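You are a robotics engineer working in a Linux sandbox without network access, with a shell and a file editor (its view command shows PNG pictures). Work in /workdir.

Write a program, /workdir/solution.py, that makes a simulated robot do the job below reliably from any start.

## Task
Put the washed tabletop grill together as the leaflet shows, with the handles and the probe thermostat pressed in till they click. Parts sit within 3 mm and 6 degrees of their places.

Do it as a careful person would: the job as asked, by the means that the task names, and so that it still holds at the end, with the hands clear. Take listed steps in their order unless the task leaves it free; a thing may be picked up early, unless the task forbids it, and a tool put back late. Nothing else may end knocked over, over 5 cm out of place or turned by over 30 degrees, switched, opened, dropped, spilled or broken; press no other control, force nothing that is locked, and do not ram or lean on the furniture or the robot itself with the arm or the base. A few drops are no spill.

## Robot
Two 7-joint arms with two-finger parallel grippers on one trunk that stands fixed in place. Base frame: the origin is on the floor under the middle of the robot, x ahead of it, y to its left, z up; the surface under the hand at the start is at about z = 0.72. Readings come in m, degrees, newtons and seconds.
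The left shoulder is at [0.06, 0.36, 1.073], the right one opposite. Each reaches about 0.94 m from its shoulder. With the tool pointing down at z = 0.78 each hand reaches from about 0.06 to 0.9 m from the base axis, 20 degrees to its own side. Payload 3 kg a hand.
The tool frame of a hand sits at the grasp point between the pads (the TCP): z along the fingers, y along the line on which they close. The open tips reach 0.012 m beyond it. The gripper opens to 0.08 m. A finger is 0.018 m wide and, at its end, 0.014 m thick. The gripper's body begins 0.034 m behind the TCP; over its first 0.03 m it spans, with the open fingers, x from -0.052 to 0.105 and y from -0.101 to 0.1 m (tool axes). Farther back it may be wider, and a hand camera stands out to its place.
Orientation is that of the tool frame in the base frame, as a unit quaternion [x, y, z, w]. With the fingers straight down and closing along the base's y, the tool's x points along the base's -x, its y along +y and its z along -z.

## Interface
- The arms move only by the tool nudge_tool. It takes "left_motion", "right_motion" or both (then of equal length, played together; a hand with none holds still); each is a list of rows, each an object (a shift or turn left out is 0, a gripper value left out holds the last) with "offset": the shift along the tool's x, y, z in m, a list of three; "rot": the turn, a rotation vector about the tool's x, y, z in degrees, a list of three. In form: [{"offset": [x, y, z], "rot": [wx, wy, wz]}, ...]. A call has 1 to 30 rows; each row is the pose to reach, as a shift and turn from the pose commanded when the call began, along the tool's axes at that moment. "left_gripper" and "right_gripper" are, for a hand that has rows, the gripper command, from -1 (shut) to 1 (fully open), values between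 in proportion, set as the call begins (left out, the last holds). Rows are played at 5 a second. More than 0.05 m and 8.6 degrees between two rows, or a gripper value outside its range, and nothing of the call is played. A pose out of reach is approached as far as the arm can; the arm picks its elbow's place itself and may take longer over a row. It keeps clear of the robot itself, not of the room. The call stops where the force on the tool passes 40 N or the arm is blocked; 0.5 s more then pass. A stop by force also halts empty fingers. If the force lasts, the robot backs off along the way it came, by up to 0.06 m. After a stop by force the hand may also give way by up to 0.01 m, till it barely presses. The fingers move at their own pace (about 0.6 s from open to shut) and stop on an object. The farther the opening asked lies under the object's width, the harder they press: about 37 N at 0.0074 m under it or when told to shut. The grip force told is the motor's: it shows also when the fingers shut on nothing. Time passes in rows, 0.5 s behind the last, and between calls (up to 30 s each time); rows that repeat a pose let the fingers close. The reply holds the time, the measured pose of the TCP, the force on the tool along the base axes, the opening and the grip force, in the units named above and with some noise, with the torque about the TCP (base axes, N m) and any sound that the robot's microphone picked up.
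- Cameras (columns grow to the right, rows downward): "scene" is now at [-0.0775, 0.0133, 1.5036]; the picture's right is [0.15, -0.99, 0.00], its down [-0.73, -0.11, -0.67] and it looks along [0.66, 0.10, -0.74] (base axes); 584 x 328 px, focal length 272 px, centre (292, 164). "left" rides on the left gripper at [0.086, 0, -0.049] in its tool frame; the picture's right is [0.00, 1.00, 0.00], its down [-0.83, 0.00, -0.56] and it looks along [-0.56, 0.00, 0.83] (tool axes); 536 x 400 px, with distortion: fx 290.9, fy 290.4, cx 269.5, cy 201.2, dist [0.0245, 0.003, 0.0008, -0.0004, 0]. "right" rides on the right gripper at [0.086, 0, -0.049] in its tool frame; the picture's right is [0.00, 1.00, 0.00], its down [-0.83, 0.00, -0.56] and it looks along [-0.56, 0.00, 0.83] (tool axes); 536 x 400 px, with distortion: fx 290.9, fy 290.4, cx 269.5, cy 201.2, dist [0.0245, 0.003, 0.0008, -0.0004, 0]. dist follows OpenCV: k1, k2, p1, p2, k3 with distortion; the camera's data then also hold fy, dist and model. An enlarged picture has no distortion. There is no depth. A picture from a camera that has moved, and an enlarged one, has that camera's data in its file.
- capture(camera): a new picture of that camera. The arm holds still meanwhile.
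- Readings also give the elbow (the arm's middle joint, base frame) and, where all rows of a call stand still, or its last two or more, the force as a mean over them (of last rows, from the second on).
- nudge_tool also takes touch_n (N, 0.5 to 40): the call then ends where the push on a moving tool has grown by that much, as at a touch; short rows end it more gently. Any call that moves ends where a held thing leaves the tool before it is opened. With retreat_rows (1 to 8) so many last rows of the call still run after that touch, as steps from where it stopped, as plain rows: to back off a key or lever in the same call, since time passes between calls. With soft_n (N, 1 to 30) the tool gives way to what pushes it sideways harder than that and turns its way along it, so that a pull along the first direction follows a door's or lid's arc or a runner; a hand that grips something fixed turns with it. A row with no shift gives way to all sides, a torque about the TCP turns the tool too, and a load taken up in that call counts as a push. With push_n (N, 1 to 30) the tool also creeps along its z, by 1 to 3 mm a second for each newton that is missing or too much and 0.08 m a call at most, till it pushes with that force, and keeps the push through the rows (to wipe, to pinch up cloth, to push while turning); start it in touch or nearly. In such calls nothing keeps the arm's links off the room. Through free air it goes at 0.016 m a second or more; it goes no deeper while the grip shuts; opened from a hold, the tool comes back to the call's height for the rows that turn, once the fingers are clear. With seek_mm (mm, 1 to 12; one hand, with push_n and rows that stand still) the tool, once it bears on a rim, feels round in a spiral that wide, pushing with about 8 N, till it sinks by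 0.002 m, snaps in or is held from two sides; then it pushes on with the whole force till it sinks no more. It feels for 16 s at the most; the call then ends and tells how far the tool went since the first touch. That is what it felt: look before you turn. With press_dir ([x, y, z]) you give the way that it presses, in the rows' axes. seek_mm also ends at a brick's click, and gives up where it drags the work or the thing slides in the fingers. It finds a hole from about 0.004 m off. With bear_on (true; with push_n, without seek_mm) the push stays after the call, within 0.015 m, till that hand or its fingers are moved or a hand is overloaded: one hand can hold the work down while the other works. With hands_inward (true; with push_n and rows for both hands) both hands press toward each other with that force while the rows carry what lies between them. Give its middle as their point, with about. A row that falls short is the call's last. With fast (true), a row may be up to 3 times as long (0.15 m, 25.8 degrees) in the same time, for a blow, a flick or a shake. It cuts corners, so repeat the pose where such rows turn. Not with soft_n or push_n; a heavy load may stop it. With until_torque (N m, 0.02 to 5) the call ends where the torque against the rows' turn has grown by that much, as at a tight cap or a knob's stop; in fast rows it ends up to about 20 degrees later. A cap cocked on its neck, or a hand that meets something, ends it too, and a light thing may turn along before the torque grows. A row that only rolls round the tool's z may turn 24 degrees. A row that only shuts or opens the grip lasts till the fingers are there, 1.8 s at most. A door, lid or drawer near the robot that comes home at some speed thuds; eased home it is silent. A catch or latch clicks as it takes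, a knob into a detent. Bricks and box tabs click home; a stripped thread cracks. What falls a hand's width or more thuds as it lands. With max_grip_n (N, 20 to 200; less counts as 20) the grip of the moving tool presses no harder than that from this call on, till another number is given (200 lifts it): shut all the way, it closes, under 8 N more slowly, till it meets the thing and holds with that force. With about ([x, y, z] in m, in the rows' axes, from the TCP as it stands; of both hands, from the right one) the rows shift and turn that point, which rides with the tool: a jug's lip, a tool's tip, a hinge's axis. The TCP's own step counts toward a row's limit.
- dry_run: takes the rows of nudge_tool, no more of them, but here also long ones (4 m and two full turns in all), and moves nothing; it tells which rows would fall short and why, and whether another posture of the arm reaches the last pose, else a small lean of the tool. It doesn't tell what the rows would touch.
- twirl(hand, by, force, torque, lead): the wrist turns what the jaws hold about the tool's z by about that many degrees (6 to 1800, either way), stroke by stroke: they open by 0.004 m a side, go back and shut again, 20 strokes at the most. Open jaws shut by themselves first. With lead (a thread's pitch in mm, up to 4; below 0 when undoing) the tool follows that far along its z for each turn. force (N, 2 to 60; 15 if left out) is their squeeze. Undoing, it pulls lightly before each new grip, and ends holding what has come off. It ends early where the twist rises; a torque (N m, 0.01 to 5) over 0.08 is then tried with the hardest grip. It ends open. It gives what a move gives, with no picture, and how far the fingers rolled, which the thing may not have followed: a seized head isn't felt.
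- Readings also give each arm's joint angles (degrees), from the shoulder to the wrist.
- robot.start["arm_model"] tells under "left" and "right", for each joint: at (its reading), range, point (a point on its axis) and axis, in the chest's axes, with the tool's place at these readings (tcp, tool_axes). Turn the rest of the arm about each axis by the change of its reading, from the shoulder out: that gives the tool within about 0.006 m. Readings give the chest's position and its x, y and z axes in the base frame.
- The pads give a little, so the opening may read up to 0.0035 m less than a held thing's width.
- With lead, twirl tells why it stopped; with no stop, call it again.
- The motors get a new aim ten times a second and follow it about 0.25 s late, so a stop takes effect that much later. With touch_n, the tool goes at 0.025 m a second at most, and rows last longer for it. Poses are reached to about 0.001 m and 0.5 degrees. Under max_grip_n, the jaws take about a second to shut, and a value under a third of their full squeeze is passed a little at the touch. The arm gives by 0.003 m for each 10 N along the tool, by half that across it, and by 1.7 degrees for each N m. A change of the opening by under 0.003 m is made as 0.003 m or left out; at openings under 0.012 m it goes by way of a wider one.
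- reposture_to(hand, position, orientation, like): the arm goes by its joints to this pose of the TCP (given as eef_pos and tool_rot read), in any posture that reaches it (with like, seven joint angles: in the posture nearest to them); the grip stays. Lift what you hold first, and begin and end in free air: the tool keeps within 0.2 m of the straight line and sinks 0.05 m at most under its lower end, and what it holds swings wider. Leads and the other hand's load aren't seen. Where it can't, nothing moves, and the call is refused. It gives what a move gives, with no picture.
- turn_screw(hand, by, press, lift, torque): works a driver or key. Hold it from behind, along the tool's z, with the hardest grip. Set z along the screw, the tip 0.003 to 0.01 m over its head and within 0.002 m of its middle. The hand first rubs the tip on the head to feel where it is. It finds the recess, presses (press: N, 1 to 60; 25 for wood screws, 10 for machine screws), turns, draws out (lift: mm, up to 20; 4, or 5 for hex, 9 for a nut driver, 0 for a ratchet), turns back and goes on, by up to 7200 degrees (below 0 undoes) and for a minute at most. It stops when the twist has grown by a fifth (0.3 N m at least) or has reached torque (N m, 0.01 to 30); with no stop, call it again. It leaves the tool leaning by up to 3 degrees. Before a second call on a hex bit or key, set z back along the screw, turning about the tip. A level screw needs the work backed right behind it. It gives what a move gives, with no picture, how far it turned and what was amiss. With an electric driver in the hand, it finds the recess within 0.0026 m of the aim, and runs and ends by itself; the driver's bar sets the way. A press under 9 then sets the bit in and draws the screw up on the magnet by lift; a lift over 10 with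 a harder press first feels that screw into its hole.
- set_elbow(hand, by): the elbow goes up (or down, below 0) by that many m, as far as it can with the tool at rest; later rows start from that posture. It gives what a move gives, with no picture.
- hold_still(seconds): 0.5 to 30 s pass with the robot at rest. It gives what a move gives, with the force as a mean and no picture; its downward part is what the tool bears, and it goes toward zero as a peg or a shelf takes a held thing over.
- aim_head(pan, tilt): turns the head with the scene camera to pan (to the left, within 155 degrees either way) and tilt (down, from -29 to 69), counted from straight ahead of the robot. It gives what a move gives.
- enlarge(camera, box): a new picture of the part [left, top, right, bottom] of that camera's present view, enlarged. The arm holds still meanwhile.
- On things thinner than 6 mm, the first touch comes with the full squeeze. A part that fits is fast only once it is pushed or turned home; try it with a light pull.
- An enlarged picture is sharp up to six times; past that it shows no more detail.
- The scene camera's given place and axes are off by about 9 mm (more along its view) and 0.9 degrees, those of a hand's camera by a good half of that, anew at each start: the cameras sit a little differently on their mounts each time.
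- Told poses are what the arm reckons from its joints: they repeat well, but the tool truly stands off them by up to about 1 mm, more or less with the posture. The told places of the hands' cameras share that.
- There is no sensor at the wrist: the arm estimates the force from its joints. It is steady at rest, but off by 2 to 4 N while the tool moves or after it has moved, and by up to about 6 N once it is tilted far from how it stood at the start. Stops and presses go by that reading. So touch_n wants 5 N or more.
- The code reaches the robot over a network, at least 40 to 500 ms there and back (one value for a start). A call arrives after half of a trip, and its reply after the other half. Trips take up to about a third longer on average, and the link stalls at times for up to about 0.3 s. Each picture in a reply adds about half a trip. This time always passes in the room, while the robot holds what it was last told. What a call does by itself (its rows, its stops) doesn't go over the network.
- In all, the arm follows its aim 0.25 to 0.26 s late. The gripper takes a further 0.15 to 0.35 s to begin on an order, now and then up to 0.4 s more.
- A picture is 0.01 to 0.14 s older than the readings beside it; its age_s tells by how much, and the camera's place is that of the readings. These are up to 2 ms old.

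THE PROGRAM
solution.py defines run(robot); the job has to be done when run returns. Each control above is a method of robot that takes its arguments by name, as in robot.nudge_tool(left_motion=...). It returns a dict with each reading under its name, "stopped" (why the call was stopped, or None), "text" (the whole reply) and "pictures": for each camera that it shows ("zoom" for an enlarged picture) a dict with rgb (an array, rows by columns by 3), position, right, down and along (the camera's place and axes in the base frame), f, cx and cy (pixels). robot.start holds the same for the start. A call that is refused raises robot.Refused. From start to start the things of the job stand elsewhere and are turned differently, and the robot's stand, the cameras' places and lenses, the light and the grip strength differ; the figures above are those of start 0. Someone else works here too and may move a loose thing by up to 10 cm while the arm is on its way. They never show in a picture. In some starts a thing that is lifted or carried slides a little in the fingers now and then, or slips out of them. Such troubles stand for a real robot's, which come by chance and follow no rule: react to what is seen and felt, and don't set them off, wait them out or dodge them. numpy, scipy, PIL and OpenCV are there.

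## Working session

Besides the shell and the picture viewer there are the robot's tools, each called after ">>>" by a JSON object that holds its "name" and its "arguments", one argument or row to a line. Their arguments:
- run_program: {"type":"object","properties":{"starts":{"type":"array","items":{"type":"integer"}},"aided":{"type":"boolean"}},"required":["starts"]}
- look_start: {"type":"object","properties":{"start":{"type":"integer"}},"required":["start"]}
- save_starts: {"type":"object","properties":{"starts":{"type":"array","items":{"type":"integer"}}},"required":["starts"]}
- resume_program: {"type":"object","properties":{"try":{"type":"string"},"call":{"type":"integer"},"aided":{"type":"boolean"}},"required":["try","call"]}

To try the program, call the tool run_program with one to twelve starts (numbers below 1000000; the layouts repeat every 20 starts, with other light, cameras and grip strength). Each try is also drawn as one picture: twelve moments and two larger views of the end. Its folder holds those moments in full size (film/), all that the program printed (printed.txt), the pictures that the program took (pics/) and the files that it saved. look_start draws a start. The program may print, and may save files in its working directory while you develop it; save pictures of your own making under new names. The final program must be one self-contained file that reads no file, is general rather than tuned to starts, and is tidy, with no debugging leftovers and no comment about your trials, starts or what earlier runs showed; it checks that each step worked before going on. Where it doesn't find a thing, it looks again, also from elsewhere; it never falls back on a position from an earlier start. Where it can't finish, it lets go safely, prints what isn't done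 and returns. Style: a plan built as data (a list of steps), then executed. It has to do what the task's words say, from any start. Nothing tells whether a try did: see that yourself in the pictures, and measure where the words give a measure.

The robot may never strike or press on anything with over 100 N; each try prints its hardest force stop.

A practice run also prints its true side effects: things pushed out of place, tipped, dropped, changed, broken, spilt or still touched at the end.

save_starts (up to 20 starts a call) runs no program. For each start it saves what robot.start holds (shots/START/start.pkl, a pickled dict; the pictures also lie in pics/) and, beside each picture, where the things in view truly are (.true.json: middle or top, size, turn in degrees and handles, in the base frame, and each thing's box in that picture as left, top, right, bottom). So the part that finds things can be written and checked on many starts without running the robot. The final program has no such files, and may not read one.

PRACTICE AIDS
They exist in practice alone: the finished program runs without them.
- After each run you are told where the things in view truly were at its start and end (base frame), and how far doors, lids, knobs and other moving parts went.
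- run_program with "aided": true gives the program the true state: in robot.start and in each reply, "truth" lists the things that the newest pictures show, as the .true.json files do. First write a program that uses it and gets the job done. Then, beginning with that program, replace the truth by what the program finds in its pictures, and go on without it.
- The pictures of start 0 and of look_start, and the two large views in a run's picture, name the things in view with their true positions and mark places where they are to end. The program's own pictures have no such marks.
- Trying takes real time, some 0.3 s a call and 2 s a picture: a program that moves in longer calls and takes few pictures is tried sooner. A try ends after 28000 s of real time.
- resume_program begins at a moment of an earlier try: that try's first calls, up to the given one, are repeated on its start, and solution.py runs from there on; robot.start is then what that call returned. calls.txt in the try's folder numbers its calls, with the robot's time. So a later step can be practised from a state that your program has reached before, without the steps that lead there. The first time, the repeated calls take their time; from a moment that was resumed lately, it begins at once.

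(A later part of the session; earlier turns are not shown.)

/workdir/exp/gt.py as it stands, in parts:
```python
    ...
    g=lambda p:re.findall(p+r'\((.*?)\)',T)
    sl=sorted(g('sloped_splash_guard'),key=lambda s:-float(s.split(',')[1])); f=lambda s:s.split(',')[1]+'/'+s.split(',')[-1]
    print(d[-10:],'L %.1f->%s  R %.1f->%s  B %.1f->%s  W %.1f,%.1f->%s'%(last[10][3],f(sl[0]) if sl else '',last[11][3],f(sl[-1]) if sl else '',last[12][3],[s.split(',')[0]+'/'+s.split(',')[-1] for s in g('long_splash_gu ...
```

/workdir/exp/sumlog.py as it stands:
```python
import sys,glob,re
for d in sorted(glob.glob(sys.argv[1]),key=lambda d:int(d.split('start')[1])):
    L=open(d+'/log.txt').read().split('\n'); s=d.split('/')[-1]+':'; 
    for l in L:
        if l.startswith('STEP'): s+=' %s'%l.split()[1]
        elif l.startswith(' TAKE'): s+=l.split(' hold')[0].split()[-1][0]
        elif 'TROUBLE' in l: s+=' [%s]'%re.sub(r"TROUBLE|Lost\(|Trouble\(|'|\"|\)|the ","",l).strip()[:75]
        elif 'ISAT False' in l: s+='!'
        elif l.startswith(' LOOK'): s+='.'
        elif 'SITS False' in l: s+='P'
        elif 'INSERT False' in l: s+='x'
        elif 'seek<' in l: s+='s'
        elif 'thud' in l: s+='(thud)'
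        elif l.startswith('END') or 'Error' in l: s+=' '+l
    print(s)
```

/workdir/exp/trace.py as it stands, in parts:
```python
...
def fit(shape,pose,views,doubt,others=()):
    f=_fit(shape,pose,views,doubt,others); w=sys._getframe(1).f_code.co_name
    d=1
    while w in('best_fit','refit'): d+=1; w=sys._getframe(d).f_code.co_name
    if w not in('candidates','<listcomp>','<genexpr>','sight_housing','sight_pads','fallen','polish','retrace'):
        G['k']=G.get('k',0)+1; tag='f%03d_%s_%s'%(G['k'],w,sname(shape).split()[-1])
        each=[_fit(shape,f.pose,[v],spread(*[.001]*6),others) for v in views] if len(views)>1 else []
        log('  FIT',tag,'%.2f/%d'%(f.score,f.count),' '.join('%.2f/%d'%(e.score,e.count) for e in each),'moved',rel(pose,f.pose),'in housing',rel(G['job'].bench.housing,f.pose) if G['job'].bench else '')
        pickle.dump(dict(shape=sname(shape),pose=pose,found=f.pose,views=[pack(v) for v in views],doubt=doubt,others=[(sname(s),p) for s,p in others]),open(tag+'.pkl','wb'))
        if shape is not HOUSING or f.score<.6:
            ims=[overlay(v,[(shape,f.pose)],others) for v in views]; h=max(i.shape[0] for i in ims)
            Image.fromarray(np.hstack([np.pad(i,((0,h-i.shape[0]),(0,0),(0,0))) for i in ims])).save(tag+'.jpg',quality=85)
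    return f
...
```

>>> {"name": "run_program", "arguments": {
  "starts": [97,98,87,80,81,84,88,89,90,91,74,53],
  "aided": true
}}

```text
start 97: the program ran to its end; ended at 2057 s after 1079 calls; force stops 0; side effects: none; picture: runs/023_start97/film.png
truly, at the start (base frame, m): grill housing middle [0.515, 0.215, 0.751], turned -90.0 degrees; cooking plate middle [0.417, 0.545, 0.739], turned -84.0 degrees; heat reflector middle [0.595, 0.564, 0.735], turned -84.0 degrees; insulator middle [0.498, -0.028, 0.739], turned 67.0 degrees; insulator middle [0.417, 0.025, 0.733], turned -120.0 degrees; insulator middle [0.506, -0.099, 0.739], turned -90.0 degrees; insulator middle [0.506, -0.142, 0.739], turned -90.0 degrees; heating element middle [0.684, -0.146, 0.737], turned -100.0 degrees; grease chute middle [0.506, -0.191, 0.739], turned -90.0 degrees; grease cup middle [0.407, -0.15, 0.739], turned -173.0 degrees; bun warmer middle [0.463, -0.298, 0.73], turned -21.0 degrees; long splash guard middle [0.714, 0.167, 0.759], turned -94.0 degrees; sloped splash guard middle [0.689, 0.169, 0.759], turned -94.0 degrees; sloped splash guard middle [0.664, 0.17, 0.759], turned -94.0 degrees; carrying handle middle [0.56, -0.044, 0.751], turned 0.0 degrees; carrying handle middle [0.561, -0.154, 0.751], turned 0.0 degrees
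truly, at the end (base frame, m): grill housing middle [0.515, 0.215, 0.751], turned -90.0 degrees; cooking plate middle [0.511, 0.216, 0.79], turned -90.0 degrees; heat reflector middle [0.516, 0.214, 0.767], turned -90.0 degrees; insulator middle [0.459, 0.309, 0.773], turned -20.0 degrees; insulator middle [0.46, 0.119, 0.773], turned 81.0 degrees; heating element middle [0.515, 0.215, 0.771], turned -90.0 degrees; grease chute middle [0.426, 0.215, 0.771], turned 90.0 degrees; grease cup middle [0.442, 0.214, 0.743], turned -90.0 degrees; bun warmer middle [0.556, 0.215, 0.826], turned -90.0 degrees; long splash guard middle [0.605, 0.214, 0.799], turned -90.0 degrees; sloped splash guard middle [0.52, 0.341, 0.799], turned 0.0 degrees; sloped splash guard middle [0.519, 0.087, 0.799], turned 0.0 degrees; carrying handle middle [0.515, 0.368, 0.782], turned 90.0 degrees; carrying handle middle [0.515, 0.062, 0.782], turned -90.0 degrees; probe thermostat middle [0.398, 0.127, 0.748], turned -90.0 degrees; plate drying board middle [0.5, 0.554, 0.723], turned -84.0 degrees

start 98: the program ran to its end; ended at 1038 s after 576 calls; force stops 0; side effects: none; picture: runs/023_start98/film.png
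truly, at the start (base frame, m): grill housing middle [0.565, 0.065, 0.751], turned -90.0 degrees; cooking plate middle [0.511, 0.422, 0.739], turned -86.0 degrees; heat reflector middle [0.689, 0.434, 0.735], turned -86.0 degrees; insulator middle [0.435, -0.108, 0.733], turned -154.0 degrees; insulator middle [0.55, -0.193, 0.739], turned -90.0 degrees; insulator middle [0.55, -0.236, 0.739], turned -90.0 degrees; insulator middle [0.557, -0.177, 0.739], turned 101.0 degrees; heating element middle [0.703, -0.248, 0.737], turned -98.0 degrees; grease chute middle [0.55, -0.328, 0.739], turned -90.0 degrees; grease cup middle [0.454, -0.275, 0.739], turned -90.0 degrees; bun warmer middle [0.565, -0.382, 0.736], turned 0.0 degrees; long splash guard middle [0.747, 0.022, 0.759], turned -93.0 degrees; sloped splash guard middle [0.722, 0.024, 0.759], turned -93.0 degrees; sloped splash guard middle [0.697, 0.025, 0.759], turned -93.0 degrees; carrying handle middle [0.605, -0.182, 0.751], turned 0.0 degrees; carrying handle middle [0.605, -0.292, 0.751], turned 0.0 degrees
truly, at the end (base frame, m): grill housing middle [0.566, 0.064, 0.751], turned -90.0 degrees; cooking plate middle [0.565, 0.064, 0.79], turned -90.0 degrees; heat reflector middle [0.567, 0.065, 0.767], turned -90.0 degrees; heating element middle [0.565, 0.063, 0.771], turned -89.0 degrees; grease chute middle [0.477, 0.065, 0.771], turned -89.0 degrees; grease cup middle [0.493, 0.063, 0.743], turned -90.0 degrees; bun warmer middle [0.607, 0.065, 0.826], turned 91.0 degrees; long splash guard middle [0.656, 0.066, 0.799], turned -90.0 degrees; sloped splash guard middle [0.57, 0.192, 0.799], turned 0.0 degrees; sloped splash guard middle [0.57, -0.064, 0.799], turned 0.0 degrees; carrying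 handle middle [0.565, 0.217, 0.782], turned 90.0 degrees; carrying handle middle [0.567, -0.089, 0.782], turned -90.0 degrees; probe thermostat middle [0.45, -0.024, 0.748], turned -90.0 degrees; plate drying board middle [0.594, 0.428, 0.723], turned -86.0 degrees; fittings drying board middle [0.565, -0.27, 0.729], turned -90.0 degrees

start 87: the program ran to its end; ended at 1410 s after 722 calls; force stops 0; side effects: none; picture: runs/023_start87/film.png
truly, at the start (base frame, m): grill housing middle [0.565, 0.165, 0.751], turned -90.0 degrees; cooking plate middle [0.493, 0.542, 0.739], turned -92.0 degrees; heat reflector middle [0.66, 0.564, 0.735], turned -93.0 degrees; insulator middle [0.569, -0.038, 0.739], turned 21.0 degrees; insulator middle [0.538, -0.18, 0.739], turned 22.0 degrees; insulator middle [0.55, -0.136, 0.739], turned -90.0 degrees; insulator middle [0.533, -0.041, 0.739], turned 37.0 degrees; heating element middle [0.686, -0.135, 0.737], turned -90.0 degrees; grease chute middle [0.432, 0.006, 0.733], turned 68.0 degrees; grease cup middle [0.455, -0.175, 0.739], turned -90.0 degrees; bun warmer middle [0.565, -0.282, 0.736], turned 0.0 degrees; long splash guard middle [0.764, 0.161, 0.759], turned -93.0 degrees; sloped splash guard middle [0.739, 0.163, 0.759], turned -93.0 degrees; sloped splash guard middle [0.714, 0.164, 0.759], turned -93.0 degrees; carrying handle middle [0.605, -0.082, 0.751], turned 0.0 degrees; carrying handle middle [0.605, -0.192, 0.751], turned 0.0 degrees
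truly, at the end (base frame, m): grill housing middle [0.565, 0.165, 0.751], turned -90.0 degrees; cooking plate middle [0.565, 0.166, 0.79], turned -90.0 degrees; heat reflector middle [0.565, 0.165, 0.767], turned -90.0 degrees; heating element middle [0.565, 0.165, 0.771], turned -90.0 degrees; grease chute middle [0.477, 0.166, 0.771], turned -91.0 degrees; grease cup middle [0.492, 0.166, 0.743], turned -90.0 degrees; bun warmer middle [0.609, 0.165, 0.826], turned 90.0 degrees; long splash guard middle [0.656, 0.165, 0.799], turned -90.0 degrees; sloped splash guard middle [0.571, 0.295, 0.799], turned 0.0 degrees; sloped splash guard middle [0.571, 0.039, 0.799], turned 0.0 degrees; carrying handle middle [0.565, 0.318, 0.782], turned 90.0 degrees; carrying handle middle [0.565, 0.012, 0.782], turned -90.0 degrees; probe thermostat middle [0.448, 0.077, 0.748], turned -90.0 degrees; plate drying board middle [0.576, 0.538, 0.723], turned -92.0 degrees; fittings drying board middle [0.565, -0.17, 0.729], turned -90.0 degrees
The sloped splash guard may sit a little off its place.

start 80: the program ran to its end; ended at 1153 s after 565 calls; force stops 0; side effects: none; picture: runs/023_start80/film.png
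truly, at the start (base frame, m): grill housing middle [0.615, 0.265, 0.751], turned -90.0 degrees; cooking plate middle [0.516, 0.624, 0.739], turned -91.0 degrees; heat reflector middle [0.695, 0.62, 0.735], turned -91.0 degrees; insulator middle [0.482, 0.105, 0.733], turned -153.0 degrees; insulator middle [0.6, 0.007, 0.739], turned -90.0 degrees; insulator middle [0.6, -0.036, 0.739], turned -90.0 degrees; insulator middle [0.6, -0.079, 0.739], turned -90.0 degrees; heating element middle [0.736, -0.035, 0.737], turned -90.0 degrees; grease chute middle [0.6, -0.128, 0.739], turned -90.0 degrees; grease cup middle [0.505, -0.075, 0.739], turned -90.0 degrees; bun warmer middle [0.685, -0.242, 0.733], turned 174.0 degrees; long splash guard middle [0.802, 0.27, 0.759], turned -96.0 degrees; sloped splash guard middle [0.777, 0.272, 0.759], turned -96.0 degrees; sloped splash guard middle [0.752, 0.274, 0.759], turned -96.0 degrees; carrying handle middle [0.655, 0.018, 0.751], turned 0.0 degrees; carrying handle middle [0.655, -0.092, 0.751], turned 0.0 degrees
truly, at the end (base frame, m): grill housing middle [0.615, 0.265, 0.751], turned -90.0 degrees; cooking plate middle [0.614, 0.265, 0.79], turned -90.0 degrees; heat reflector middle [0.616, 0.266, 0.767], turned -90.0 degrees; insulator middle [0.56, 0.36, 0.773], turned 135.0 degrees; insulator middle [0.669, 0.17, 0.773], turned -147.0 degrees; insulator middle [0.669, 0.36, 0.773], turned 161.0 degrees; insulator middle [0.56, 0.17, 0.773], turned 95.0 degrees; heating element middle [0.615, 0.264, 0.771], turned -90.0 degrees; grease chute middle [0.526, 0.265, 0.771], turned -90.0 degrees; grease cup middle [0.542, 0.265, 0.743], turned -90.0 degrees; bun warmer middle [0.659, 0.266, 0.826], turned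 90.0 degrees; long splash guard middle [0.705, 0.265, 0.799], turned -90.0 degrees; sloped splash guard middle [0.62, 0.394, 0.799], turned 0.0 degrees; sloped splash guard middle [0.62, 0.138, 0.799], turned 0.0 degrees; carrying handle middle [0.615, 0.418, 0.782], turned 91.0 degrees; carrying handle middle [0.615, 0.112, 0.782], turned 90.0 degrees

start 81: the program ran to its end; ended at 1547 s after 898 calls; force stops 0; side effects: none; picture: runs/023_start81/film.png
truly, at the start (base frame, m): grill housing middle [0.615, 0.165, 0.751], turned -90.0 degrees; cooking plate middle [0.528, 0.498, 0.739], turned -85.0 degrees; heat reflector middle [0.706, 0.515, 0.735], turned -85.0 degrees; insulator middle [0.634, -0.043, 0.739], turned 171.0 degrees; insulator middle [0.614, -0.094, 0.739], turned -85.0 degrees; insulator middle [0.628, -0.151, 0.739], turned -52.0 degrees; insulator middle [0.621, -0.179, 0.739], turned -85.0 degrees; heating element middle [0.753, -0.125, 0.737], turned -85.0 degrees; grease chute middle [0.625, -0.228, 0.739], turned -85.0 degrees; grease cup middle [0.547, -0.171, 0.739], turned -172.0 degrees; bun warmer middle [0.645, -0.281, 0.736], turned 5.0 degrees; long splash guard middle [0.792, 0.138, 0.759], turned -91.0 degrees; sloped splash guard middle [0.767, 0.138, 0.759], turned -91.0 degrees; sloped splash guard middle [0.742, 0.139, 0.759], turned -91.0 degrees; carrying handle middle [0.668, -0.078, 0.751], turned 5.0 degrees; carrying handle middle [0.677, -0.188, 0.751], turned 5.0 degrees
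truly, at the end (base frame, m): grill housing middle [0.615, 0.165, 0.751], turned -90.0 degrees; cooking plate middle [0.615, 0.165, 0.79], turned -90.0 degrees; heat reflector middle [0.615, 0.165, 0.767], turned -90.0 degrees; insulator middle [0.56, 0.26, 0.773], turned 10.0 degrees; insulator middle [0.669, 0.259, 0.773], turned -111.0 degrees; heating element middle [0.616, 0.164, 0.771], turned -90.0 degrees; grease chute middle [0.525, 0.165, 0.771], turned -90.0 degrees; grease cup middle [0.542, 0.165, 0.743], turned -90.0 degrees; bun warmer middle [0.658, 0.166, 0.826], turned -89.0 degrees; long splash guard middle [0.705, 0.165, 0.799], turned -90.0 degrees; sloped splash guard middle [0.619, 0.292, 0.799], turned 0.0 degrees; sloped splash guard middle [0.621, 0.033, 0.799], turned 0.0 degrees; carrying handle middle [0.615, 0.318, 0.782], turned 90.0 degrees; carrying handle middle [0.615, 0.012, 0.782], turned -90.0 degrees; probe thermostat middle [0.498, 0.077, 0.748], turned -90.0 degrees; plate drying board middle [0.611, 0.506, 0.723], turned -85.0 degrees

start 84: the program ran to its end; ended at 1438 s after 694 calls; force stops 0; side effects: none; picture: runs/023_start84/film.png
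truly, at the start (base frame, m): grill housing middle [0.565, 0.115, 0.751], turned -90.0 degrees; cooking plate middle [0.495, 0.505, 0.739], turned -108.0 degrees; heat reflector middle [0.665, 0.449, 0.735], turned -108.0 degrees; insulator middle [0.545, -0.111, 0.739], turned -87.0 degrees; insulator middle [0.643, -0.066, 0.728], turned -10.0 degrees; insulator middle [0.55, -0.197, 0.739], turned -87.0 degrees; insulator middle [0.552, -0.24, 0.739], turned -87.0 degrees; heating element middle [0.685, -0.189, 0.737], turned -87.0 degrees; grease chute middle [0.555, -0.289, 0.739], turned -87.0 degrees; grease cup middle [0.433, -0.249, 0.739], turned 15.0 degrees; bun warmer middle [0.573, -0.342, 0.736], turned 3.0 degrees; long splash guard middle [0.766, 0.077, 0.759], turned -91.0 degrees; sloped splash guard middle [0.741, 0.078, 0.759], turned -91.0 degrees; sloped splash guard middle [0.716, 0.078, 0.759], turned -91.0 degrees; carrying handle middle [0.602, -0.14, 0.751], turned 3.0 degrees; carrying handle middle [0.608, -0.25, 0.751], turned 3.0 degrees
truly, at the end (base frame, m): grill housing middle [0.565, 0.115, 0.751], turned -90.0 degrees; cooking plate middle [0.566, 0.116, 0.79], turned -89.0 degrees; heat reflector middle [0.565, 0.116, 0.767], turned -90.0 degrees; insulator middle [0.511, 0.02, 0.773], turned 128.0 degrees; heating element middle [0.566, 0.114, 0.771], turned -90.0 degrees; grease chute middle [0.475, 0.115, 0.771], turned -90.0 degrees; grease cup middle [0.492, 0.115, 0.743], turned -90.0 degrees; bun warmer middle [0.608, 0.113, 0.826], turned 90.0 degrees; long splash guard middle [0.656, 0.115, 0.799], turned -90.0 degrees; sloped splash guard middle [0.571, 0.241, 0.799], turned 0.0 degrees; sloped splash guard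 middle [0.571, -0.013, 0.799], turned 0.0 degrees; carrying handle middle [0.565, 0.268, 0.782], turned -90.0 degrees; carrying handle middle [0.565, -0.038, 0.782], turned -90.0 degrees; probe thermostat middle [0.448, 0.027, 0.748], turned -90.0 degrees; plate drying board middle [0.573, 0.479, 0.723], turned -108.0 degrees; fittings drying board middle [0.567, -0.23, 0.729], turned -87.0 degrees

start 88: the program ran to its end; ended at 1494 s after 724 calls; force stops 0; side effects: none; picture: runs/023_start88/film.png
truly, at the start (base frame, m): grill housing middle [0.565, 0.265, 0.751], turned -90.0 degrees; cooking plate middle [0.488, 0.607, 0.739], turned -86.0 degrees; heat reflector middle [0.701, 0.61, 0.735], turned 93.0 degrees; insulator middle [0.504, 0.089, 0.728], turned 178.0 degrees; insulator middle [0.535, 0.012, 0.739], turned 86.0 degrees; insulator middle [0.55, -0.036, 0.739], turned -90.0 degrees; insulator middle [0.55, -0.079, 0.739], turned -90.0 degrees; heating element middle [0.694, -0.046, 0.737], turned 103.0 degrees; grease chute middle [0.55, -0.128, 0.739], turned -90.0 degrees; grease cup middle [0.454, -0.075, 0.739], turned -90.0 degrees; bun warmer middle [0.565, -0.182, 0.736], turned 0.0 degrees; long splash guard middle [0.755, 0.305, 0.759], turned -84.0 degrees; sloped splash guard middle [0.73, 0.302, 0.759], turned -84.0 degrees; sloped splash guard middle [0.705, 0.3, 0.759], turned -84.0 degrees; carrying handle middle [0.605, 0.018, 0.751], turned 0.0 degrees; carrying handle middle [0.605, -0.092, 0.751], turned 0.0 degrees
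truly, at the end (base frame, m): grill housing middle [0.565, 0.265, 0.751], turned -90.0 degrees; cooking plate middle [0.564, 0.266, 0.79], turned -90.0 degrees; heat reflector middle [0.566, 0.264, 0.767], turned -90.0 degrees; insulator middle [0.51, 0.17, 0.773], turned 172.0 degrees; insulator middle [0.619, 0.36, 0.773], turned 91.0 degrees; insulator middle [0.619, 0.17, 0.773], turned -167.0 degrees; insulator middle [0.51, 0.359, 0.773], turned 94.0 degrees; heating element middle [0.565, 0.264, 0.771], turned -90.0 degrees; grease chute middle [0.477, 0.265, 0.771], turned -88.0 degrees; grease cup middle [0.492, 0.265, 0.743], turned -90.0 degrees; bun warmer middle [0.607, 0.265, 0.826], turned -90.0 degrees; long splash guard middle [0.656, 0.264, 0.799], turned -90.0 degrees; sloped splash guard middle [0.572, 0.392, 0.799], turned 0.0 degrees; sloped splash guard middle [0.57, 0.137, 0.799], turned 0.0 degrees; carrying handle middle [0.565, 0.418, 0.782], turned 90.0 degrees; carrying handle middle [0.565, 0.112, 0.782], turned -90.0 degrees

start 89: the program ran to its end; ended at 983 s after 559 calls; force stops 0; side effects: none; picture: runs/023_start89/film.png
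truly, at the start (base frame, m): grill housing middle [0.565, 0.215, 0.751], turned -90.0 degrees; cooking plate middle [0.481, 0.562, 0.739], turned -98.0 degrees; heat reflector middle [0.659, 0.538, 0.735], turned -98.0 degrees; insulator middle [0.55, 0.0, 0.739], turned -90.0 degrees; insulator middle [0.55, -0.043, 0.739], turned -90.0 degrees; insulator middle [0.531, -0.092, 0.739], turned 52.0 degrees; insulator middle [0.55, -0.129, 0.739], turned -90.0 degrees; heating element middle [0.686, -0.085, 0.737], turned -90.0 degrees; grease chute middle [0.55, -0.178, 0.739], turned -90.0 degrees; grease cup middle [0.455, -0.125, 0.739], turned -90.0 degrees; bun warmer middle [0.565, -0.232, 0.736], turned 0.0 degrees; long splash guard middle [0.758, 0.18, 0.759], turned -97.0 degrees; sloped splash guard middle [0.733, 0.183, 0.759], turned -97.0 degrees; sloped splash guard middle [0.708, 0.186, 0.759], turned -97.0 degrees; carrying handle middle [0.605, -0.032, 0.751], turned 0.0 degrees; carrying handle middle [0.605, -0.142, 0.751], turned 0.0 degrees
truly, at the end (base frame, m): grill housing middle [0.565, 0.215, 0.751], turned -90.0 degrees; cooking plate middle [0.564, 0.215, 0.79], turned -90.0 degrees; heat reflector middle [0.566, 0.216, 0.767], turned -90.0 degrees; heating element middle [0.565, 0.214, 0.771], turned -90.0 degrees; grease chute middle [0.476, 0.215, 0.771], turned -91.0 degrees; grease cup middle [0.492, 0.214, 0.743], turned -90.0 degrees; bun warmer middle [0.607, 0.214, 0.826], turned -90.0 degrees; long splash guard middle [0.655, 0.215, 0.799], turned -90.0 degrees; sloped splash guard middle [0.569, 0.342, 0.799], turned 0.0 degrees; sloped splash guard middle [0.569, 0.087, 0.799], turned 0.0 degrees; carrying handle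 middle [0.565, 0.368, 0.782], turned 90.0 degrees; carrying handle middle [0.565, 0.062, 0.782], turned -90.0 degrees; probe thermostat middle [0.448, 0.127, 0.748], turned -90.0 degrees; plate drying board middle [0.564, 0.551, 0.723], turned -98.0 degrees

start 90: the program ran to its end; ended at 1077 s after 597 calls; force stops 0; side effects: none; picture: runs/023_start90/film.png
truly, at the start (base frame, m): grill housing middle [0.665, 0.165, 0.751], turned -90.0 degrees; cooking plate middle [0.595, 0.54, 0.739], turned -90.0 degrees; heat reflector middle [0.774, 0.539, 0.735], turned -90.0 degrees; insulator middle [0.65, -0.05, 0.739], turned -90.0 degrees; insulator middle [0.65, -0.093, 0.739], turned -90.0 degrees; insulator middle [0.665, -0.136, 0.739], turned -14.0 degrees; insulator middle [0.65, -0.179, 0.739], turned -90.0 degrees; heating element middle [0.832, -0.197, 0.734], turned -175.0 degrees; grease chute middle [0.65, -0.228, 0.739], turned -90.0 degrees; grease cup middle [0.533, -0.177, 0.739], turned 132.0 degrees; bun warmer middle [0.698, -0.337, 0.733], turned 156.0 degrees; long splash guard middle [0.861, 0.119, 0.759], turned -90.0 degrees; sloped splash guard middle [0.836, 0.119, 0.759], turned -90.0 degrees; sloped splash guard middle [0.811, 0.119, 0.759], turned -90.0 degrees; carrying handle middle [0.705, -0.082, 0.751], turned 0.0 degrees; carrying handle middle [0.705, -0.192, 0.751], turned 0.0 degrees
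truly, at the end (base frame, m): grill housing middle [0.665, 0.165, 0.751], turned -90.0 degrees; cooking plate middle [0.665, 0.165, 0.79], turned -90.0 degrees; heat reflector middle [0.666, 0.164, 0.767], turned -90.0 degrees; insulator middle [0.72, 0.07, 0.773], turned -169.0 degrees; insulator middle [0.72, 0.26, 0.773], turned -87.0 degrees; insulator middle [0.61, 0.26, 0.773], turned 150.0 degrees; insulator middle [0.61, 0.07, 0.773], turned 101.0 degrees; heating element middle [0.668, 0.165, 0.771], turned -91.0 degrees; grease chute middle [0.575, 0.166, 0.771], turned -90.0 degrees; grease cup middle [0.592, 0.166, 0.743], turned -90.0 degrees; bun warmer middle [0.709, 0.165, 0.826], turned -90.0 degrees; long splash guard middle [0.756, 0.164, 0.799], turned -90.0 degrees; sloped splash guard middle [0.671, 0.293, 0.799], turned 0.0 degrees; sloped splash guard middle [0.671, 0.038, 0.799], turned 0.0 degrees; carrying handle middle [0.665, 0.318, 0.782], turned 90.0 degrees; carrying handle middle [0.665, 0.012, 0.782], turned -90.0 degrees

start 91: the program ran to its end; ended at 1132 s after 599 calls; force stops 0; side effects: none; picture: runs/023_start91/film.png
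truly, at the start (base frame, m): grill housing middle [0.665, 0.115, 0.751], turned -90.0 degrees; cooking plate middle [0.593, 0.535, 0.739], turned -111.0 degrees; heat reflector middle [0.786, 0.436, 0.735], turned -95.0 degrees; insulator middle [0.697, -0.113, 0.739], turned 45.0 degrees; insulator middle [0.746, -0.074, 0.733], turned 20.0 degrees; insulator middle [0.679, -0.195, 0.739], turned -89.0 degrees; insulator middle [0.68, -0.238, 0.739], turned -89.0 degrees; heating element middle [0.815, -0.193, 0.737], turned -89.0 degrees; grease chute middle [0.68, -0.287, 0.739], turned -89.0 degrees; grease cup middle [0.584, -0.235, 0.739], turned -89.0 degrees; bun warmer middle [0.696, -0.341, 0.736], turned 1.0 degrees; long splash guard middle [0.861, 0.061, 0.759], turned -96.0 degrees; sloped splash guard middle [0.836, 0.064, 0.759], turned -96.0 degrees; sloped splash guard middle [0.811, 0.066, 0.759], turned -96.0 degrees; carrying handle middle [0.734, -0.14, 0.751], turned 1.0 degrees; carrying handle middle [0.735, -0.25, 0.751], turned 1.0 degrees
truly, at the end (base frame, m): grill housing middle [0.665, 0.115, 0.751], turned -90.0 degrees; cooking plate middle [0.665, 0.116, 0.79], turned -90.0 degrees; heat reflector middle [0.666, 0.116, 0.767], turned -90.0 degrees; insulator middle [0.611, 0.21, 0.773], turned 42.0 degrees; insulator middle [0.61, 0.02, 0.773], turned 24.0 degrees; insulator middle [0.72, 0.21, 0.773], turned -3.0 degrees; heating element middle [0.666, 0.114, 0.771], turned -90.0 degrees; grease chute middle [0.575, 0.115, 0.771], turned -90.0 degrees; grease cup middle [0.592, 0.115, 0.743], turned -90.0 degrees; bun warmer middle [0.707, 0.113, 0.826], turned -90.0 degrees; long splash guard middle [0.756, 0.116,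 0.799], turned -90.0 degrees; sloped splash guard middle [0.67, 0.242, 0.799], turned 0.0 degrees; sloped splash guard middle [0.672, -0.013, 0.799], turned 0.0 degrees; carrying handle middle [0.665, -0.038, 0.782], turned -90.0 degrees; carrying handle middle [0.665, 0.268, 0.782], turned -90.0 degrees; probe thermostat middle [0.548, 0.027, 0.748], turned -90.0 degrees

start 74: the program ran to its end; ended at 1053 s after 573 calls; force stops 0; side effects: none; picture: runs/023_start74/film.png
truly, at the start (base frame, m): grill housing middle [0.665, 0.115, 0.751], turned -90.0 degrees; cooking plate middle [0.618, 0.492, 0.739], turned -90.0 degrees; heat reflector middle [0.797, 0.492, 0.735], turned -90.0 degrees; insulator middle [0.591, -0.071, 0.733], turned -86.0 degrees; insulator middle [0.65, -0.143, 0.739], turned -90.0 degrees; insulator middle [0.609, -0.308, 0.739], turned -169.0 degrees; insulator middle [0.724, -0.313, 0.739], turned -69.0 degrees; heating element middle [0.786, -0.186, 0.737], turned -90.0 degrees; grease chute middle [0.54, -0.307, 0.739], turned -136.0 degrees; grease cup middle [0.554, -0.225, 0.739], turned -90.0 degrees; bun warmer middle [0.671, -0.379, 0.733], turned -176.0 degrees; long splash guard middle [0.863, 0.122, 0.759], turned -90.0 degrees; sloped splash guard middle [0.838, 0.122, 0.759], turned -90.0 degrees; sloped splash guard middle [0.813, 0.122, 0.759], turned -90.0 degrees; carrying handle middle [0.705, -0.132, 0.751], turned 0.0 degrees; carrying handle middle [0.705, -0.242, 0.751], turned 0.0 degrees
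truly, at the end (base frame, m): grill housing middle [0.666, 0.115, 0.751], turned -90.0 degrees; cooking plate middle [0.665, 0.113, 0.79], turned -90.0 degrees; heat reflector middle [0.666, 0.114, 0.767], turned -90.0 degrees; insulator middle [0.72, 0.21, 0.773], turned -127.0 degrees; insulator middle [0.61, 0.209, 0.773], turned 79.0 degrees; heating element middle [0.667, 0.114, 0.771], turned -90.0 degrees; grease chute middle [0.578, 0.115, 0.771], turned -90.0 degrees; grease cup middle [0.592, 0.115, 0.743], turned -90.0 degrees; bun warmer middle [0.709, 0.116, 0.826], turned 90.0 degrees; long splash guard middle [0.756, 0.115, 0.799], turned -90.0 degrees; sloped splash guard middle [0.671, 0.242, 0.799], turned 0.0 degrees; sloped splash guard middle [0.671, -0.013, 0.799], turned 0.0 degrees; carrying handle middle [0.665, 0.268, 0.782], turned -90.0 degrees; carrying handle middle [0.666, -0.038, 0.782], turned -90.0 degrees; probe thermostat middle [0.549, 0.026, 0.748], turned -90.0 degrees; plate drying board middle [0.701, 0.492, 0.723], turned -90.0 degrees

start 53: the program ran to its end; ended at 1086 s after 602 calls; force stops 0; side effects: none; picture: runs/023_start53/film.png
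truly, at the start (base frame, m): grill housing middle [0.515, 0.215, 0.751], turned -90.0 degrees; cooking plate middle [0.39, 0.621, 0.738], turned 84.0 degrees; heat reflector middle [0.626, 0.54, 0.735], turned -79.0 degrees; insulator middle [0.457, -0.206, 0.739], turned -45.0 degrees; insulator middle [0.515, -0.014, 0.739], turned -145.0 degrees; insulator middle [0.415, -0.196, 0.739], turned 72.0 degrees; insulator middle [0.606, -0.197, 0.739], turned 167.0 degrees; heating element middle [0.636, -0.085, 0.737], turned -90.0 degrees; grease chute middle [0.527, -0.223, 0.739], turned -57.0 degrees; grease cup middle [0.405, -0.125, 0.739], turned -90.0 degrees; bun warmer middle [0.492, -0.323, 0.73], turned -166.0 degrees; long splash guard middle [0.71, 0.233, 0.759], turned -89.0 degrees; sloped splash guard middle [0.685, 0.232, 0.759], turned -89.0 degrees; sloped splash guard middle [0.66, 0.232, 0.759], turned -89.0 degrees; carrying handle middle [0.555, -0.032, 0.751], turned 0.0 degrees; carrying handle middle [0.555, -0.142, 0.751], turned 0.0 degrees
truly, at the end (base frame, m): grill housing middle [0.515, 0.215, 0.751], turned -90.0 degrees; cooking plate middle [0.513, 0.217, 0.79], turned -90.0 degrees; heat reflector middle [0.515, 0.215, 0.767], turned -90.0 degrees; heating element middle [0.514, 0.215, 0.771], turned -90.0 degrees; grease chute middle [0.427, 0.215, 0.771], turned -90.0 degrees; grease cup middle [0.442, 0.215, 0.743], turned -90.0 degrees; bun warmer middle [0.558, 0.217, 0.826], turned -90.0 degrees; long splash guard middle [0.605, 0.215, 0.799], turned -90.0 degrees; sloped splash guard middle [0.521, 0.344, 0.799], turned 0.0 degrees; sloped splash guard middle [0.52, 0.087, 0.799], turned 0.0 degrees; carrying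 handle middle [0.515, 0.368, 0.782], turned -90.0 degrees; carrying handle middle [0.515, 0.062, 0.782], turned -90.0 degrees; probe thermostat middle [0.398, 0.127, 0.748], turned -90.0 degrees; plate drying board middle [0.508, 0.54, 0.723], turned -92.0 degrees
```

```bash
cd /workdir; python3 exp/sumlog.py 'runs/023_*' | cut -c1-520; for d in runs/023_*; do echo -n "$(basename $d | cut -c10-) "; for k in TRUTH0 TIPPED 'TRUTH '; do grep -h "^$k" $d/log.txt | tr ' ' '\n' | grep -i "guard\|warm" | sed 's/splash_guard//; s/_(/(/; s/bun_warmer/W/; s/long/B/; s/sloped/S/; s/,[0-9]*|-*[0-9]*//' | tr '\n' ' '; echo -n " | "; done; echo; done | cut -c1-220
```

```text
023_start53: 0r 1l 2l 3l 4l 5r 6r 7l! 8l 9r 10l 11l 12l.. 13r 14r 15lr.P......P..P.. END t 1086 real 1382 calls 602
023_start74: 0r [grease chute is not where it was call 49]r 1l 2l 3r 4l 5r 6r 7l 8l 9r 10l 11l 12l.. 13r 14l 15l......P..P.. END t 1052 real 1390 calls 573
023_start80: 0l 1l 2l 3l 4l 5r 6r 7l 8l 9r 10l 11l 12l.. 13l 14r 15r [grease cup is not where it was call 441]r......P..P.. END t 1152 real 1434 calls 565
023_start81: 0r 1l 2l 3r 4l 5r 6r 7l 8l 9r 10l 11l 12l.P.. 13r!!l!!l!!l!!l!!l!!l [bun warmer slipped out of fingers call 595] [(choose bun warmer cannot be brought to its place by either hand call 607]l 14r 15r..P...P 13l..P...P..P 13l!!l!!l. END t 1546 real 1799 calls 898
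023_start84: 0r 1l 2l 3r 4r 5llr 6r 7l 8ls 9r 10l 11l 12l [long splash guard is not where it was call 406]l.. 13r!!r 14l [probe thermostat is not where it was call 514]l 15r.P..P....P..P..P.. END t 1438 real 1645 calls 694
023_start87: 0r [grease chute is not where it was call 54]l [grease chute is not where it was call 70]r 1l 2l 3l 4l 5r 6r 7l 8l 9r 10l 11l 12l.. 13r 14rxxxxxs 15lr.....P.P.P..P..P 13l!!l. END t 1410 real 1669 calls 722
023_start88: 0r 1l 2l 3l 4l 5rrr 6l 7l 8l 9r! 10lxxx 11l 12l.. 13l!!l!!l 14r 15r.P......P..P.. END t 1493 real 1652 calls 724
023_start89: 0r 1l 2l 3r 4l 5l 6r [heating element is not where it was call 188]r 7l 8l 9r 10l 11l 12l.. 13r 14r 15r......P..P.. END t 982 real 1334 calls 559
023_start90: 0r 1l 2l 3l 4l 5r 6r 7l 8l 9r 10l 11lx! 12l.. 13r 14rx 15r..P....P...P.. END t 1077 real 1364 calls 597
023_start91: 0r 1l 2l 3r 4r 5r 6r 7l 8rsl 9r 10l 11l 12l.. 13r 14l 15l.....P...P.. END t 1131 real 1449 calls 599
023_start97: 0r [grease chute slipped out of fingers call 63] [(choose grease chute cannot be brought to its place by either hand call 75]rrl 1l 2l 3l 4l 5l 6r [heating element slipped out of fingers call 276]r [heating element slipped out of fingers call 299]r 7l 8ls 9r 10l [sloped splash guard slipped out of fingers call 425]l 11l 12lxxx!!lxxxxxxxxxxxxxx [long splash guard does not go into its place call 827] [(choose no long splash guard is to be found call 850]l.. 13l 14r 15r......P..P.P.. END t 2057 real 2346 
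023_start98: 0r 1l 2l 3r 4r 5r 6r 7l [cooking plate slipped out of fingers call 215]l 8r 9r 10l 11r 12l.. 13r 14lx 15l.....P...P.. END t 1038 real 1405 calls 576
53 W(44,2,0) B(90,-1,2) S(6,128,1) S(5,-128,2)  | W(43,6,0) B(92,-1,6) S(6,131,3) S(5,-126,6)  | W(43,2,0) B(90,0,1) S(6,129,0) S(5,-128,2)  | 
74 W(43,1,0) B(90,-1,3) S(5,127,3) S(5,-128,2)  | W(43,5,0) B(91,0,6) S(5,129,1) S(5,-126,6)  | W(43,1,0) B(90,0,2) S(5,127,3) S(5,-128,2)  | 
80 W(44,0,0) B(90,1,2) S(5,128,2) S(6,-127,3)  | W(44,4,0) B(92,0,6) S(5,130,1) S(6,-126,6)  | W(44,1,0) B(90,0,2) S(5,129,1) S(5,-127,3)  | 
81 W(43,-1,0) B(91,0,4) S(5,132,6) S(7,-128,2)  | W(43,-11,0) B(92,1,6) S(5,126,6) S(7,-132,6)  | W(43,1,0) B(90,0,2) S(4,127,3) S(6,-132,6)  | 
84 W(43,-1,0) B(90,0,2) S(6,126,6) S(7,-128,2)  | W(43,-1,0) B(92,0,6) S(5,126,6) S(7,-128,3)  | W(43,-2,0) B(91,0,3) S(6,126,6) S(6,-128,2)  | 
87 W(43,1,0) B(91,0,2) S(6,128,2) S(5,-128,2)  | W(43,5,0) B(92,0,6) S(6,130,2) S(6,-126,6)  | W(44,0,0) B(91,0,2) S(6,130,2) S(6,-126,6)  | 
88 W(43,1,0) B(91,-1,3) S(7,128,2) S(6,-127,4)  | W(42,3,0) B(92,-1,6) S(7,129,0) S(5,-126,6)  | W(42,0,0) B(91,-1,3) S(7,127,3) S(5,-128,2)  | 
89 W(42,-1,0) B(91,1,3) S(4,127,3) S(6,-128,1)  | W(42,4,0) B(92,0,6) S(4,130,1) S(6,-126,6)  | W(42,-1,0) B(90,0,2) S(4,127,3) S(4,-128,1)  | 
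90 W(44,-1,0) B(91,-1,2) S(5,127,5) S(6,-128,2)  | W(44,-3,0) B(92,-1,6) S(5,126,6) S(6,-129,0)  | W(44,0,0) B(91,-1,2) S(6,128,2) S(6,-127,3)  | 
91 W(43,-1,0) B(91,1,3) S(6,127,3) S(7,-128,2)  | W(43,-5,0) B(92,1,6) S(6,126,6) S(7,-130,2)  | W(42,-2,0) B(91,1,2) S(5,127,2) S(7,-128,1)  | 
97 W(42,2,0) B(91,0,3) S(5,127,3) S(5,-127,4)  | W(42,4,0) B(92,0,6) S(5,128,1) S(5,-126,6)  | W(41,0,0) B(90,-1,2) S(5,126,6) S(4,-128,1)  | 
98 W(42,2,0) B(91,1,3) S(5,128,2) S(4,-127,2)  | W(42,-3,0) B(92,1,6) S(4,127,6) S(4,-130,2)  | W(41,1,0) B(90,2,3) S(4,128,2) S(4,-128,1)  | 
```

```bash
cd /workdir && for d in runs/023_*; do echo -n "$(basename $d | cut -c10-) "; grep -h "^TRUTH0" $d/log.txt | tr ' ' '\n' | grep -i "plate(\|element\|chute\|reflector\|cup\|thermo" | sed 's/^[a-z]*_//' | tr '\n' ' '; echo; done | cut -c1-220; awk '/^STEP/{on=($2==12)} on' runs/023_start97/log.txt | grep "TAKE\|TROUBLE\|INSERT\|FIT.*guard\|RETRACE\|ISAT" | sed 's/  */ /g; s/\[ /[/g; s/in housing/@/; s/measure_grip_guard//' | cut -c1-150 | head -60
```

```text
53 plate(-2,2,70|-90,0) reflector(0,0,47|-90,0) element(-1,0,51|-90,0) chute(-88,0,51|-90,0) cup(-73,0,23|-90,0) 
74 plate(-1,-2,70|-90,0) reflector(0,-1,47|-90,0) element(1,-1,51|-90,0) chute(-88,0,51|-90,0) cup(-74,0,23|-90,0) 
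80 plate(-1,0,70|-90,0) reflector(1,1,47|-90,0) element(0,-1,51|-90,0) chute(-89,0,51|-90,0) cup(-73,0,23|-90,0) 
81 plate(0,0,70|-90,0) reflector(0,0,47|-90,0) element(1,-1,51|-90,0) chute(-90,0,51|-90,0) cup(-73,0,23|-90,0) 
84 plate(1,1,70|-89,0) reflector(0,1,47|-90,0) element(1,-1,51|-90,0) chute(-90,0,51|-90,0) cup(-73,0,23|-90,0) 
87 plate(0,1,70|-90,0) reflector(0,0,47|-90,0) element(0,0,51|-90,0) chute(-88,1,51|-91,0) cup(-73,1,23|-90,0) 
88 plate(-1,1,70|-90,0) reflector(1,-1,47|-90,0) element(0,-1,51|-90,0) chute(-88,0,51|-88,0) cup(-73,-1,23|-90,0) 
89 plate(-1,0,70|-90,0) reflector(1,1,47|-90,0) element(0,-1,51|-90,0) chute(-89,0,51|-91,0) cup(-73,-1,23|-90,0) 
90 plate(0,0,70|-90,0) reflector(1,-1,47|-90,0) element(3,0,51|-91,0) chute(-90,1,51|-90,0) cup(-73,1,23|-90,0) 
91 plate(0,1,70|-90,0) reflector(1,1,47|-90,0) element(1,-1,51|-90,0) chute(-90,0,51|-90,0) cup(-73,0,23|-90,0) 
97 plate(-4,1,70|-90,0) reflector(1,-1,47|-90,0) element(0,0,51|-90,0) chute(-89,0,51|90,0) cup(-73,-1,23|-90,0) 
98 plate(-1,0,70|-90,0) reflector(1,1,47|-90,0) element(-1,-1,51|-89,0) chute(-89,1,51|-89,0) cup(-73,-1,23|-90,0) thermostat(-116,-88,28|-90,90) 
 TAKE long splash guard left hold 0 slack 0 at [203.3 -49.4 6.4 -3.9 -3.4 86.1] to [89. 0. 44. 0. 0. 90.]
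 FIT f206_take_guard 0.93/190 moved [0. 0.3 -0.1 0.3 0. 0.1] @ [203.6 -49.4 6.3 3.8 -4.2 -93.7]
 FIT f209_ 0.90/216 0.91/111 0.87/104 moved [-2.9 -0.2 -2.4 -0.1 1.8 0. ] @ [92.2 2. 97.7 1.4 1.4 -90. ]
 FIT f212_ 0.90/243 0.91/108 0.87/135 moved [-0.3 -0. -1.1 -0.1 0.1 0. ] @ [92.3 3.1 88.2 1.4 1.6 -89.5]
 FIT f215_ 0.83/261 0.88/107 0.79/154 moved [-0.6 -0.2 -2. -0.2 0.1 0. ] @ [89.6 0.1 69.3 -0.2 0.3 -90.1]
 FIT f216_ 0.88/270 0.87/107 0.88/163 moved [0.3 -0.4 -2.4 -0.5 -0.7 0. ] @ [89.4 -0.6 67.9 -1. -0.1 -90.1]
 INSERT False off [0.6 -0.3 14. ] clicked False
 FIT f219_ 0.89/196 0.84/108 0.90/87 moved [-0.6 0.1 -0.4 0. 0.3 -0. ] @ [93. 1.3 99.9 0.3 0. -89.8]
 FIT f222_ 0.91/229 0.86/107 0.93/122 moved [0.3 -0.1 -0.1 -0.1 0.1 -0. ] @ [91.8 -0.6 92.2 -0.1 0.5 -90.2]
 FIT f225_ 0.80/242 0.95/89 0.73/155 moved [-0.3 0.2 -2.3 0.2 -0. -0.1] @ [91.6 0.5 67.4 0. -0.3 -90.4]
 FIT f226_ 0.83/244 0.96/88 0.75/155 moved [-0.5 0.7 -2.6 0.5 -0.2 -0.1] @ [92. 0.4 67. 0.2 -0.6 -90.4]
 INSERT False off [0. -0.1 13.1] clicked False
 FIT f229_ 0.90/171 0.92/89 0.87/82 moved [-0.1 0.2 -0. 0.2 0.3 -0. ] @ [94.8 0.4 100.4 0.4 -0. -90.2]
 FIT f232_ 0.89/225 0.87/110 0.88/114 moved [0.1 -0.1 1.2 -0.1 -0. 0.1] @ [92.4 -0.4 93.6 -0.3 0.3 -89.6]
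 FIT f235_ 0.87/264 0.89/109 0.85/153 moved [0.2 -0.3 1.3 -0.3 -0. 0.1] @ [88.9 0.5 69.5 0. 0.2 -90.1]
 INSERT False off [-0.3 -0. 14.3] clicked False
 FIT f238_ 0.91/203 0.89/112 0.90/91 moved [-0.5 -0.1 0.1 -0.1 0.4 -0. ] @ [91.4 0.4 100.1 -0. 0.6 -89.8]
 FIT f241_ 0.89/233 0.84/112 0.88/121 moved [-0.1 0. -0.3 0. 0.1 0. ] @ [92.9 0.3 91.9 0.2 -0.1 -89.7]
 FIT f244_ 0.88/258 0.89/111 0.88/146 moved [-0.3 -0.1 -0.7 -0.1 0. 0. ] @ [90.7 0. 70.2 -0.4 0.3 -90.2]
 INSERT True off [3.2 0. -4.2] clicked False
 FIT f247_measure_seat_guard 0.63/365 0.42/161 0.71/204 moved [0.4 0.1 -0.3 -6.3 -0.3 0.1] @ [89.1 -0.4 43.7 -5.2 4.7 -89.8]
 FIT f248_measure_seat_guard 0.83/328 0.81/127 0.82/201 moved [-0.1 0.6 -3.9 -7.9 0.1 0.1] @ [89.6 0.1 40.1 -6.1 6.3 -89.8]
 ISAT False [-0.1 0.6 -3.9 -7.9 0.1 0.1]
 FIT f250_examine_guard 0.95/445 0.98/232 0.91/213 moved [1.8 0.3 0.8 -4.7 -0.1 -0.1] @ [89.3 -1.8 44.8 -3.7 3.6 -90. ]
 ISAT False [1.8 0.3 0.8 -4.7 -0.1 -0.1]
 TAKE long splash guard left hold 0 slack 0 at [89.3 -1.8 44.8 -3.7 3.6 -90. ] to [89. 0. 44. 0. 0. 90.]
 FIT f252_take_guard 0.99/187 moved [0. 0. 0.1 0.4 0. 0. ] @ [89.4 -1.8 45. -3.5 3.3 -90. ]
 FIT f255_ 0.92/215 0.97/112 0.87/103 moved [-2.6 0.5 -1.1 0.5 1. 0. ] @ [90.2 2.1 99.3 1. 0.6 -90. ]
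 FIT f258_ 0.87/235 0.95/104 0.79/131 moved [-0.5 0.2 -2.1 0.1 0. -0.1] @ [93.4 2.5 89. 1.2 0.5 -90.1]
 FIT f261_ 0.76/246 0.96/86 0.67/161 moved [-0.5 0.3 -4.3 0.3 0.1 -0.2] @ [90.1 -0.2 68.1 0.1 -0. -90.3]
 FIT f262_ 0.83/249 0.96/86 0.78/165 moved [-0.1 -0.4 -3.6 -0.4 0.1 -0. ] @ [89.5 -0.1 66.8 -0.4 0.5 -90.1]
 INSERT False off [0.5 0.2 13.8] clicked False
 FIT f265_ 0.91/186 0.97/103 0.86/84 moved [-0.3 0.5 0.6 0.3 0.1 0.1] @ [93.7 0.2 100.8 0.4 -0.3 -89.9]
 FIT f268_ 0.89/214 0.98/102 0.82/112 moved [0. 0.3 -0.1 0.3 0.1 -0. ] @ [94.3 0.6 93.5 0.7 -0.5 -89.9]
 FIT f271_ 0.79/242 0.93/88 0.72/155 moved [0.1 0. -1.7 0.1 -0. -0.2] @ [90.1 -0.5 68.6 -0.7 0.2 -90.6]
 FIT f272_ 0.81/241 0.92/86 0.77/155 moved [-0. 0. -1.9 0.1 -0. -0.2] @ [90.4 -0.4 68.3 -0.4 0.1 -90.6]
 INSERT False off [0.5 0.2 13.2] clicked False
 FIT f275_ 0.90/173 0.93/93 0.86/80 moved [-0.2 0.4 0.8 0.3 0.1 0.1] @ [94.5 0.2 101.4 0.3 -0.1 -90.3]
 FIT f278_ 0.87/195 0.96/82 0.82/113 moved [-0.2 0.1 -0.5 0.1 0.1 -0.1] @ [94.9 0.5 92.8 0.4 -0.2 -90.3]
 FIT f281_ 0.84/219 0.94/79 0.80/140 moved [-0.5 0.3 -1.5 0.2 0.1 0. ] @ [89.9 -0.8 76.7 0.2 -0.1 -90.2]
 FIT f282_ 0.83/221 0.96/80 0.77/141 moved [-1. 0.5 -0.5 0.3 1. 0. ] @ [90.2 -0. 77.2 1.2 0.4 -90.3]
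 FIT f285_ 0.84/220 0.95/79 0.80/140 moved [-0.4 0.2 -1.2 0.1 0.1 -0.1] @ [89.4 -1. 77.3 0.2 -0.1 -90.3]
 FIT f286_ 0.82/221 0.96/80 0.77/141 moved [-0.6 0.3 0.8 0.3 0.9 -0.1] @ [89.7 -0.3 77.8 1.1 0.4 -90.3]
 FIT f289_ 0.84/225 0.91/86 0.81/140 moved [-0.2 0.2 -1. 0.1 0.1 -0. ] @ [89.8 -1.2 77.3 0.3 -0.3 -90.3]
 FIT f290_ 0.82/228 0.95/87 0.76/141 moved [-0.7 0.3 0.8 0.2 1.1 0.1] @ [90.1 -0.3 77.9 1.4 0.4 -90.3]
 INSERT False off [0.7 -1.1 32.6] clicked False
 FIT f293_ 0.90/162 0.93/82 0.86/80 moved [-0.4 -0. 0.5 0. 0.3 -0. ] @ [94.9 0.2 100.5 0.1 0.1 -90.2]
 FIT f296_ 0.88/209 0.97/98 0.81/111 moved [0. 0.2 0.5 0.1 0. 0.1] @ [94.8 -0.7 93.5 0.6 -0.2 -89.6]
 FIT f299_ 0.78/246 0.92/93 0.72/153 moved [0.1 -0.1 -0.3 -0.1 0. -0.1] @ [90.4 -1. 69.6 -0.5 -0.1 -90.2]
 FIT f300_ 0.86/254 0.83/92 0.86/161 moved [-0.5 -2.2 -0.3 -0.4 0.5 1.1] @ [88.6 -0.4 70.1 -0.3 0.5 -88.9]
 INSERT False off [-0.1 -0.6 14.1] clicked False
 FIT f303_ 0.87/176 0.73/90 0.94/86 moved [-0.3 0.1 0.1 0. 0.1 0.1] @ [93.4 -0.1 100.8 0.4 0.3 -90.1]
 FIT f306_ 0.86/206 0.75/94 0.91/112 moved [-0.1 -0.1 0.2 0.1 0. 0.1] @ [94.4 0.6 93.1 0.2 -0.3 -89.5]
 FIT f309_ 0.87/230 0.94/78 0.83/152 moved [-0.2 -0.2 -0.2 -0. 0.1 0.1] @ [88.9 1.9 69.5 0. 0.6 -90. ]
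 INSERT False off [0.6 0.1 13.4] clicked False
 FIT f312_ 0.89/166 0.80/86 0.95/81 moved [-0.1 0.1 0.1 -0. 0.1 0. ] @ [94.2 -0.9 100.7 -0. -0.1 -89.8]
 FIT f315_ 0.87/206 0.78/91 0.91/114 moved [-0.1 0. -0.1 0.1 0.1 0. ] @ [94.1 0.3 92.7 0.1 -0.1 -89.8]
 FIT f318_ 0.83/250 0.87/94 0.79/156 moved [-0.1 -0.7 -0.2 -0. 0.1 0.3] @ [89.3 -1.8 69.8 0. 0.1 -90. ]
 FIT f319_ 0.87/240 0.86/94 0.85/146 moved [-0.5 0. 0.9 0.5 0.8 0.3] @ [90. -1.3 70.8 1. 0.2 -90. ]
 INSERT False off [0.9 0.5 13.4] clicked False
```

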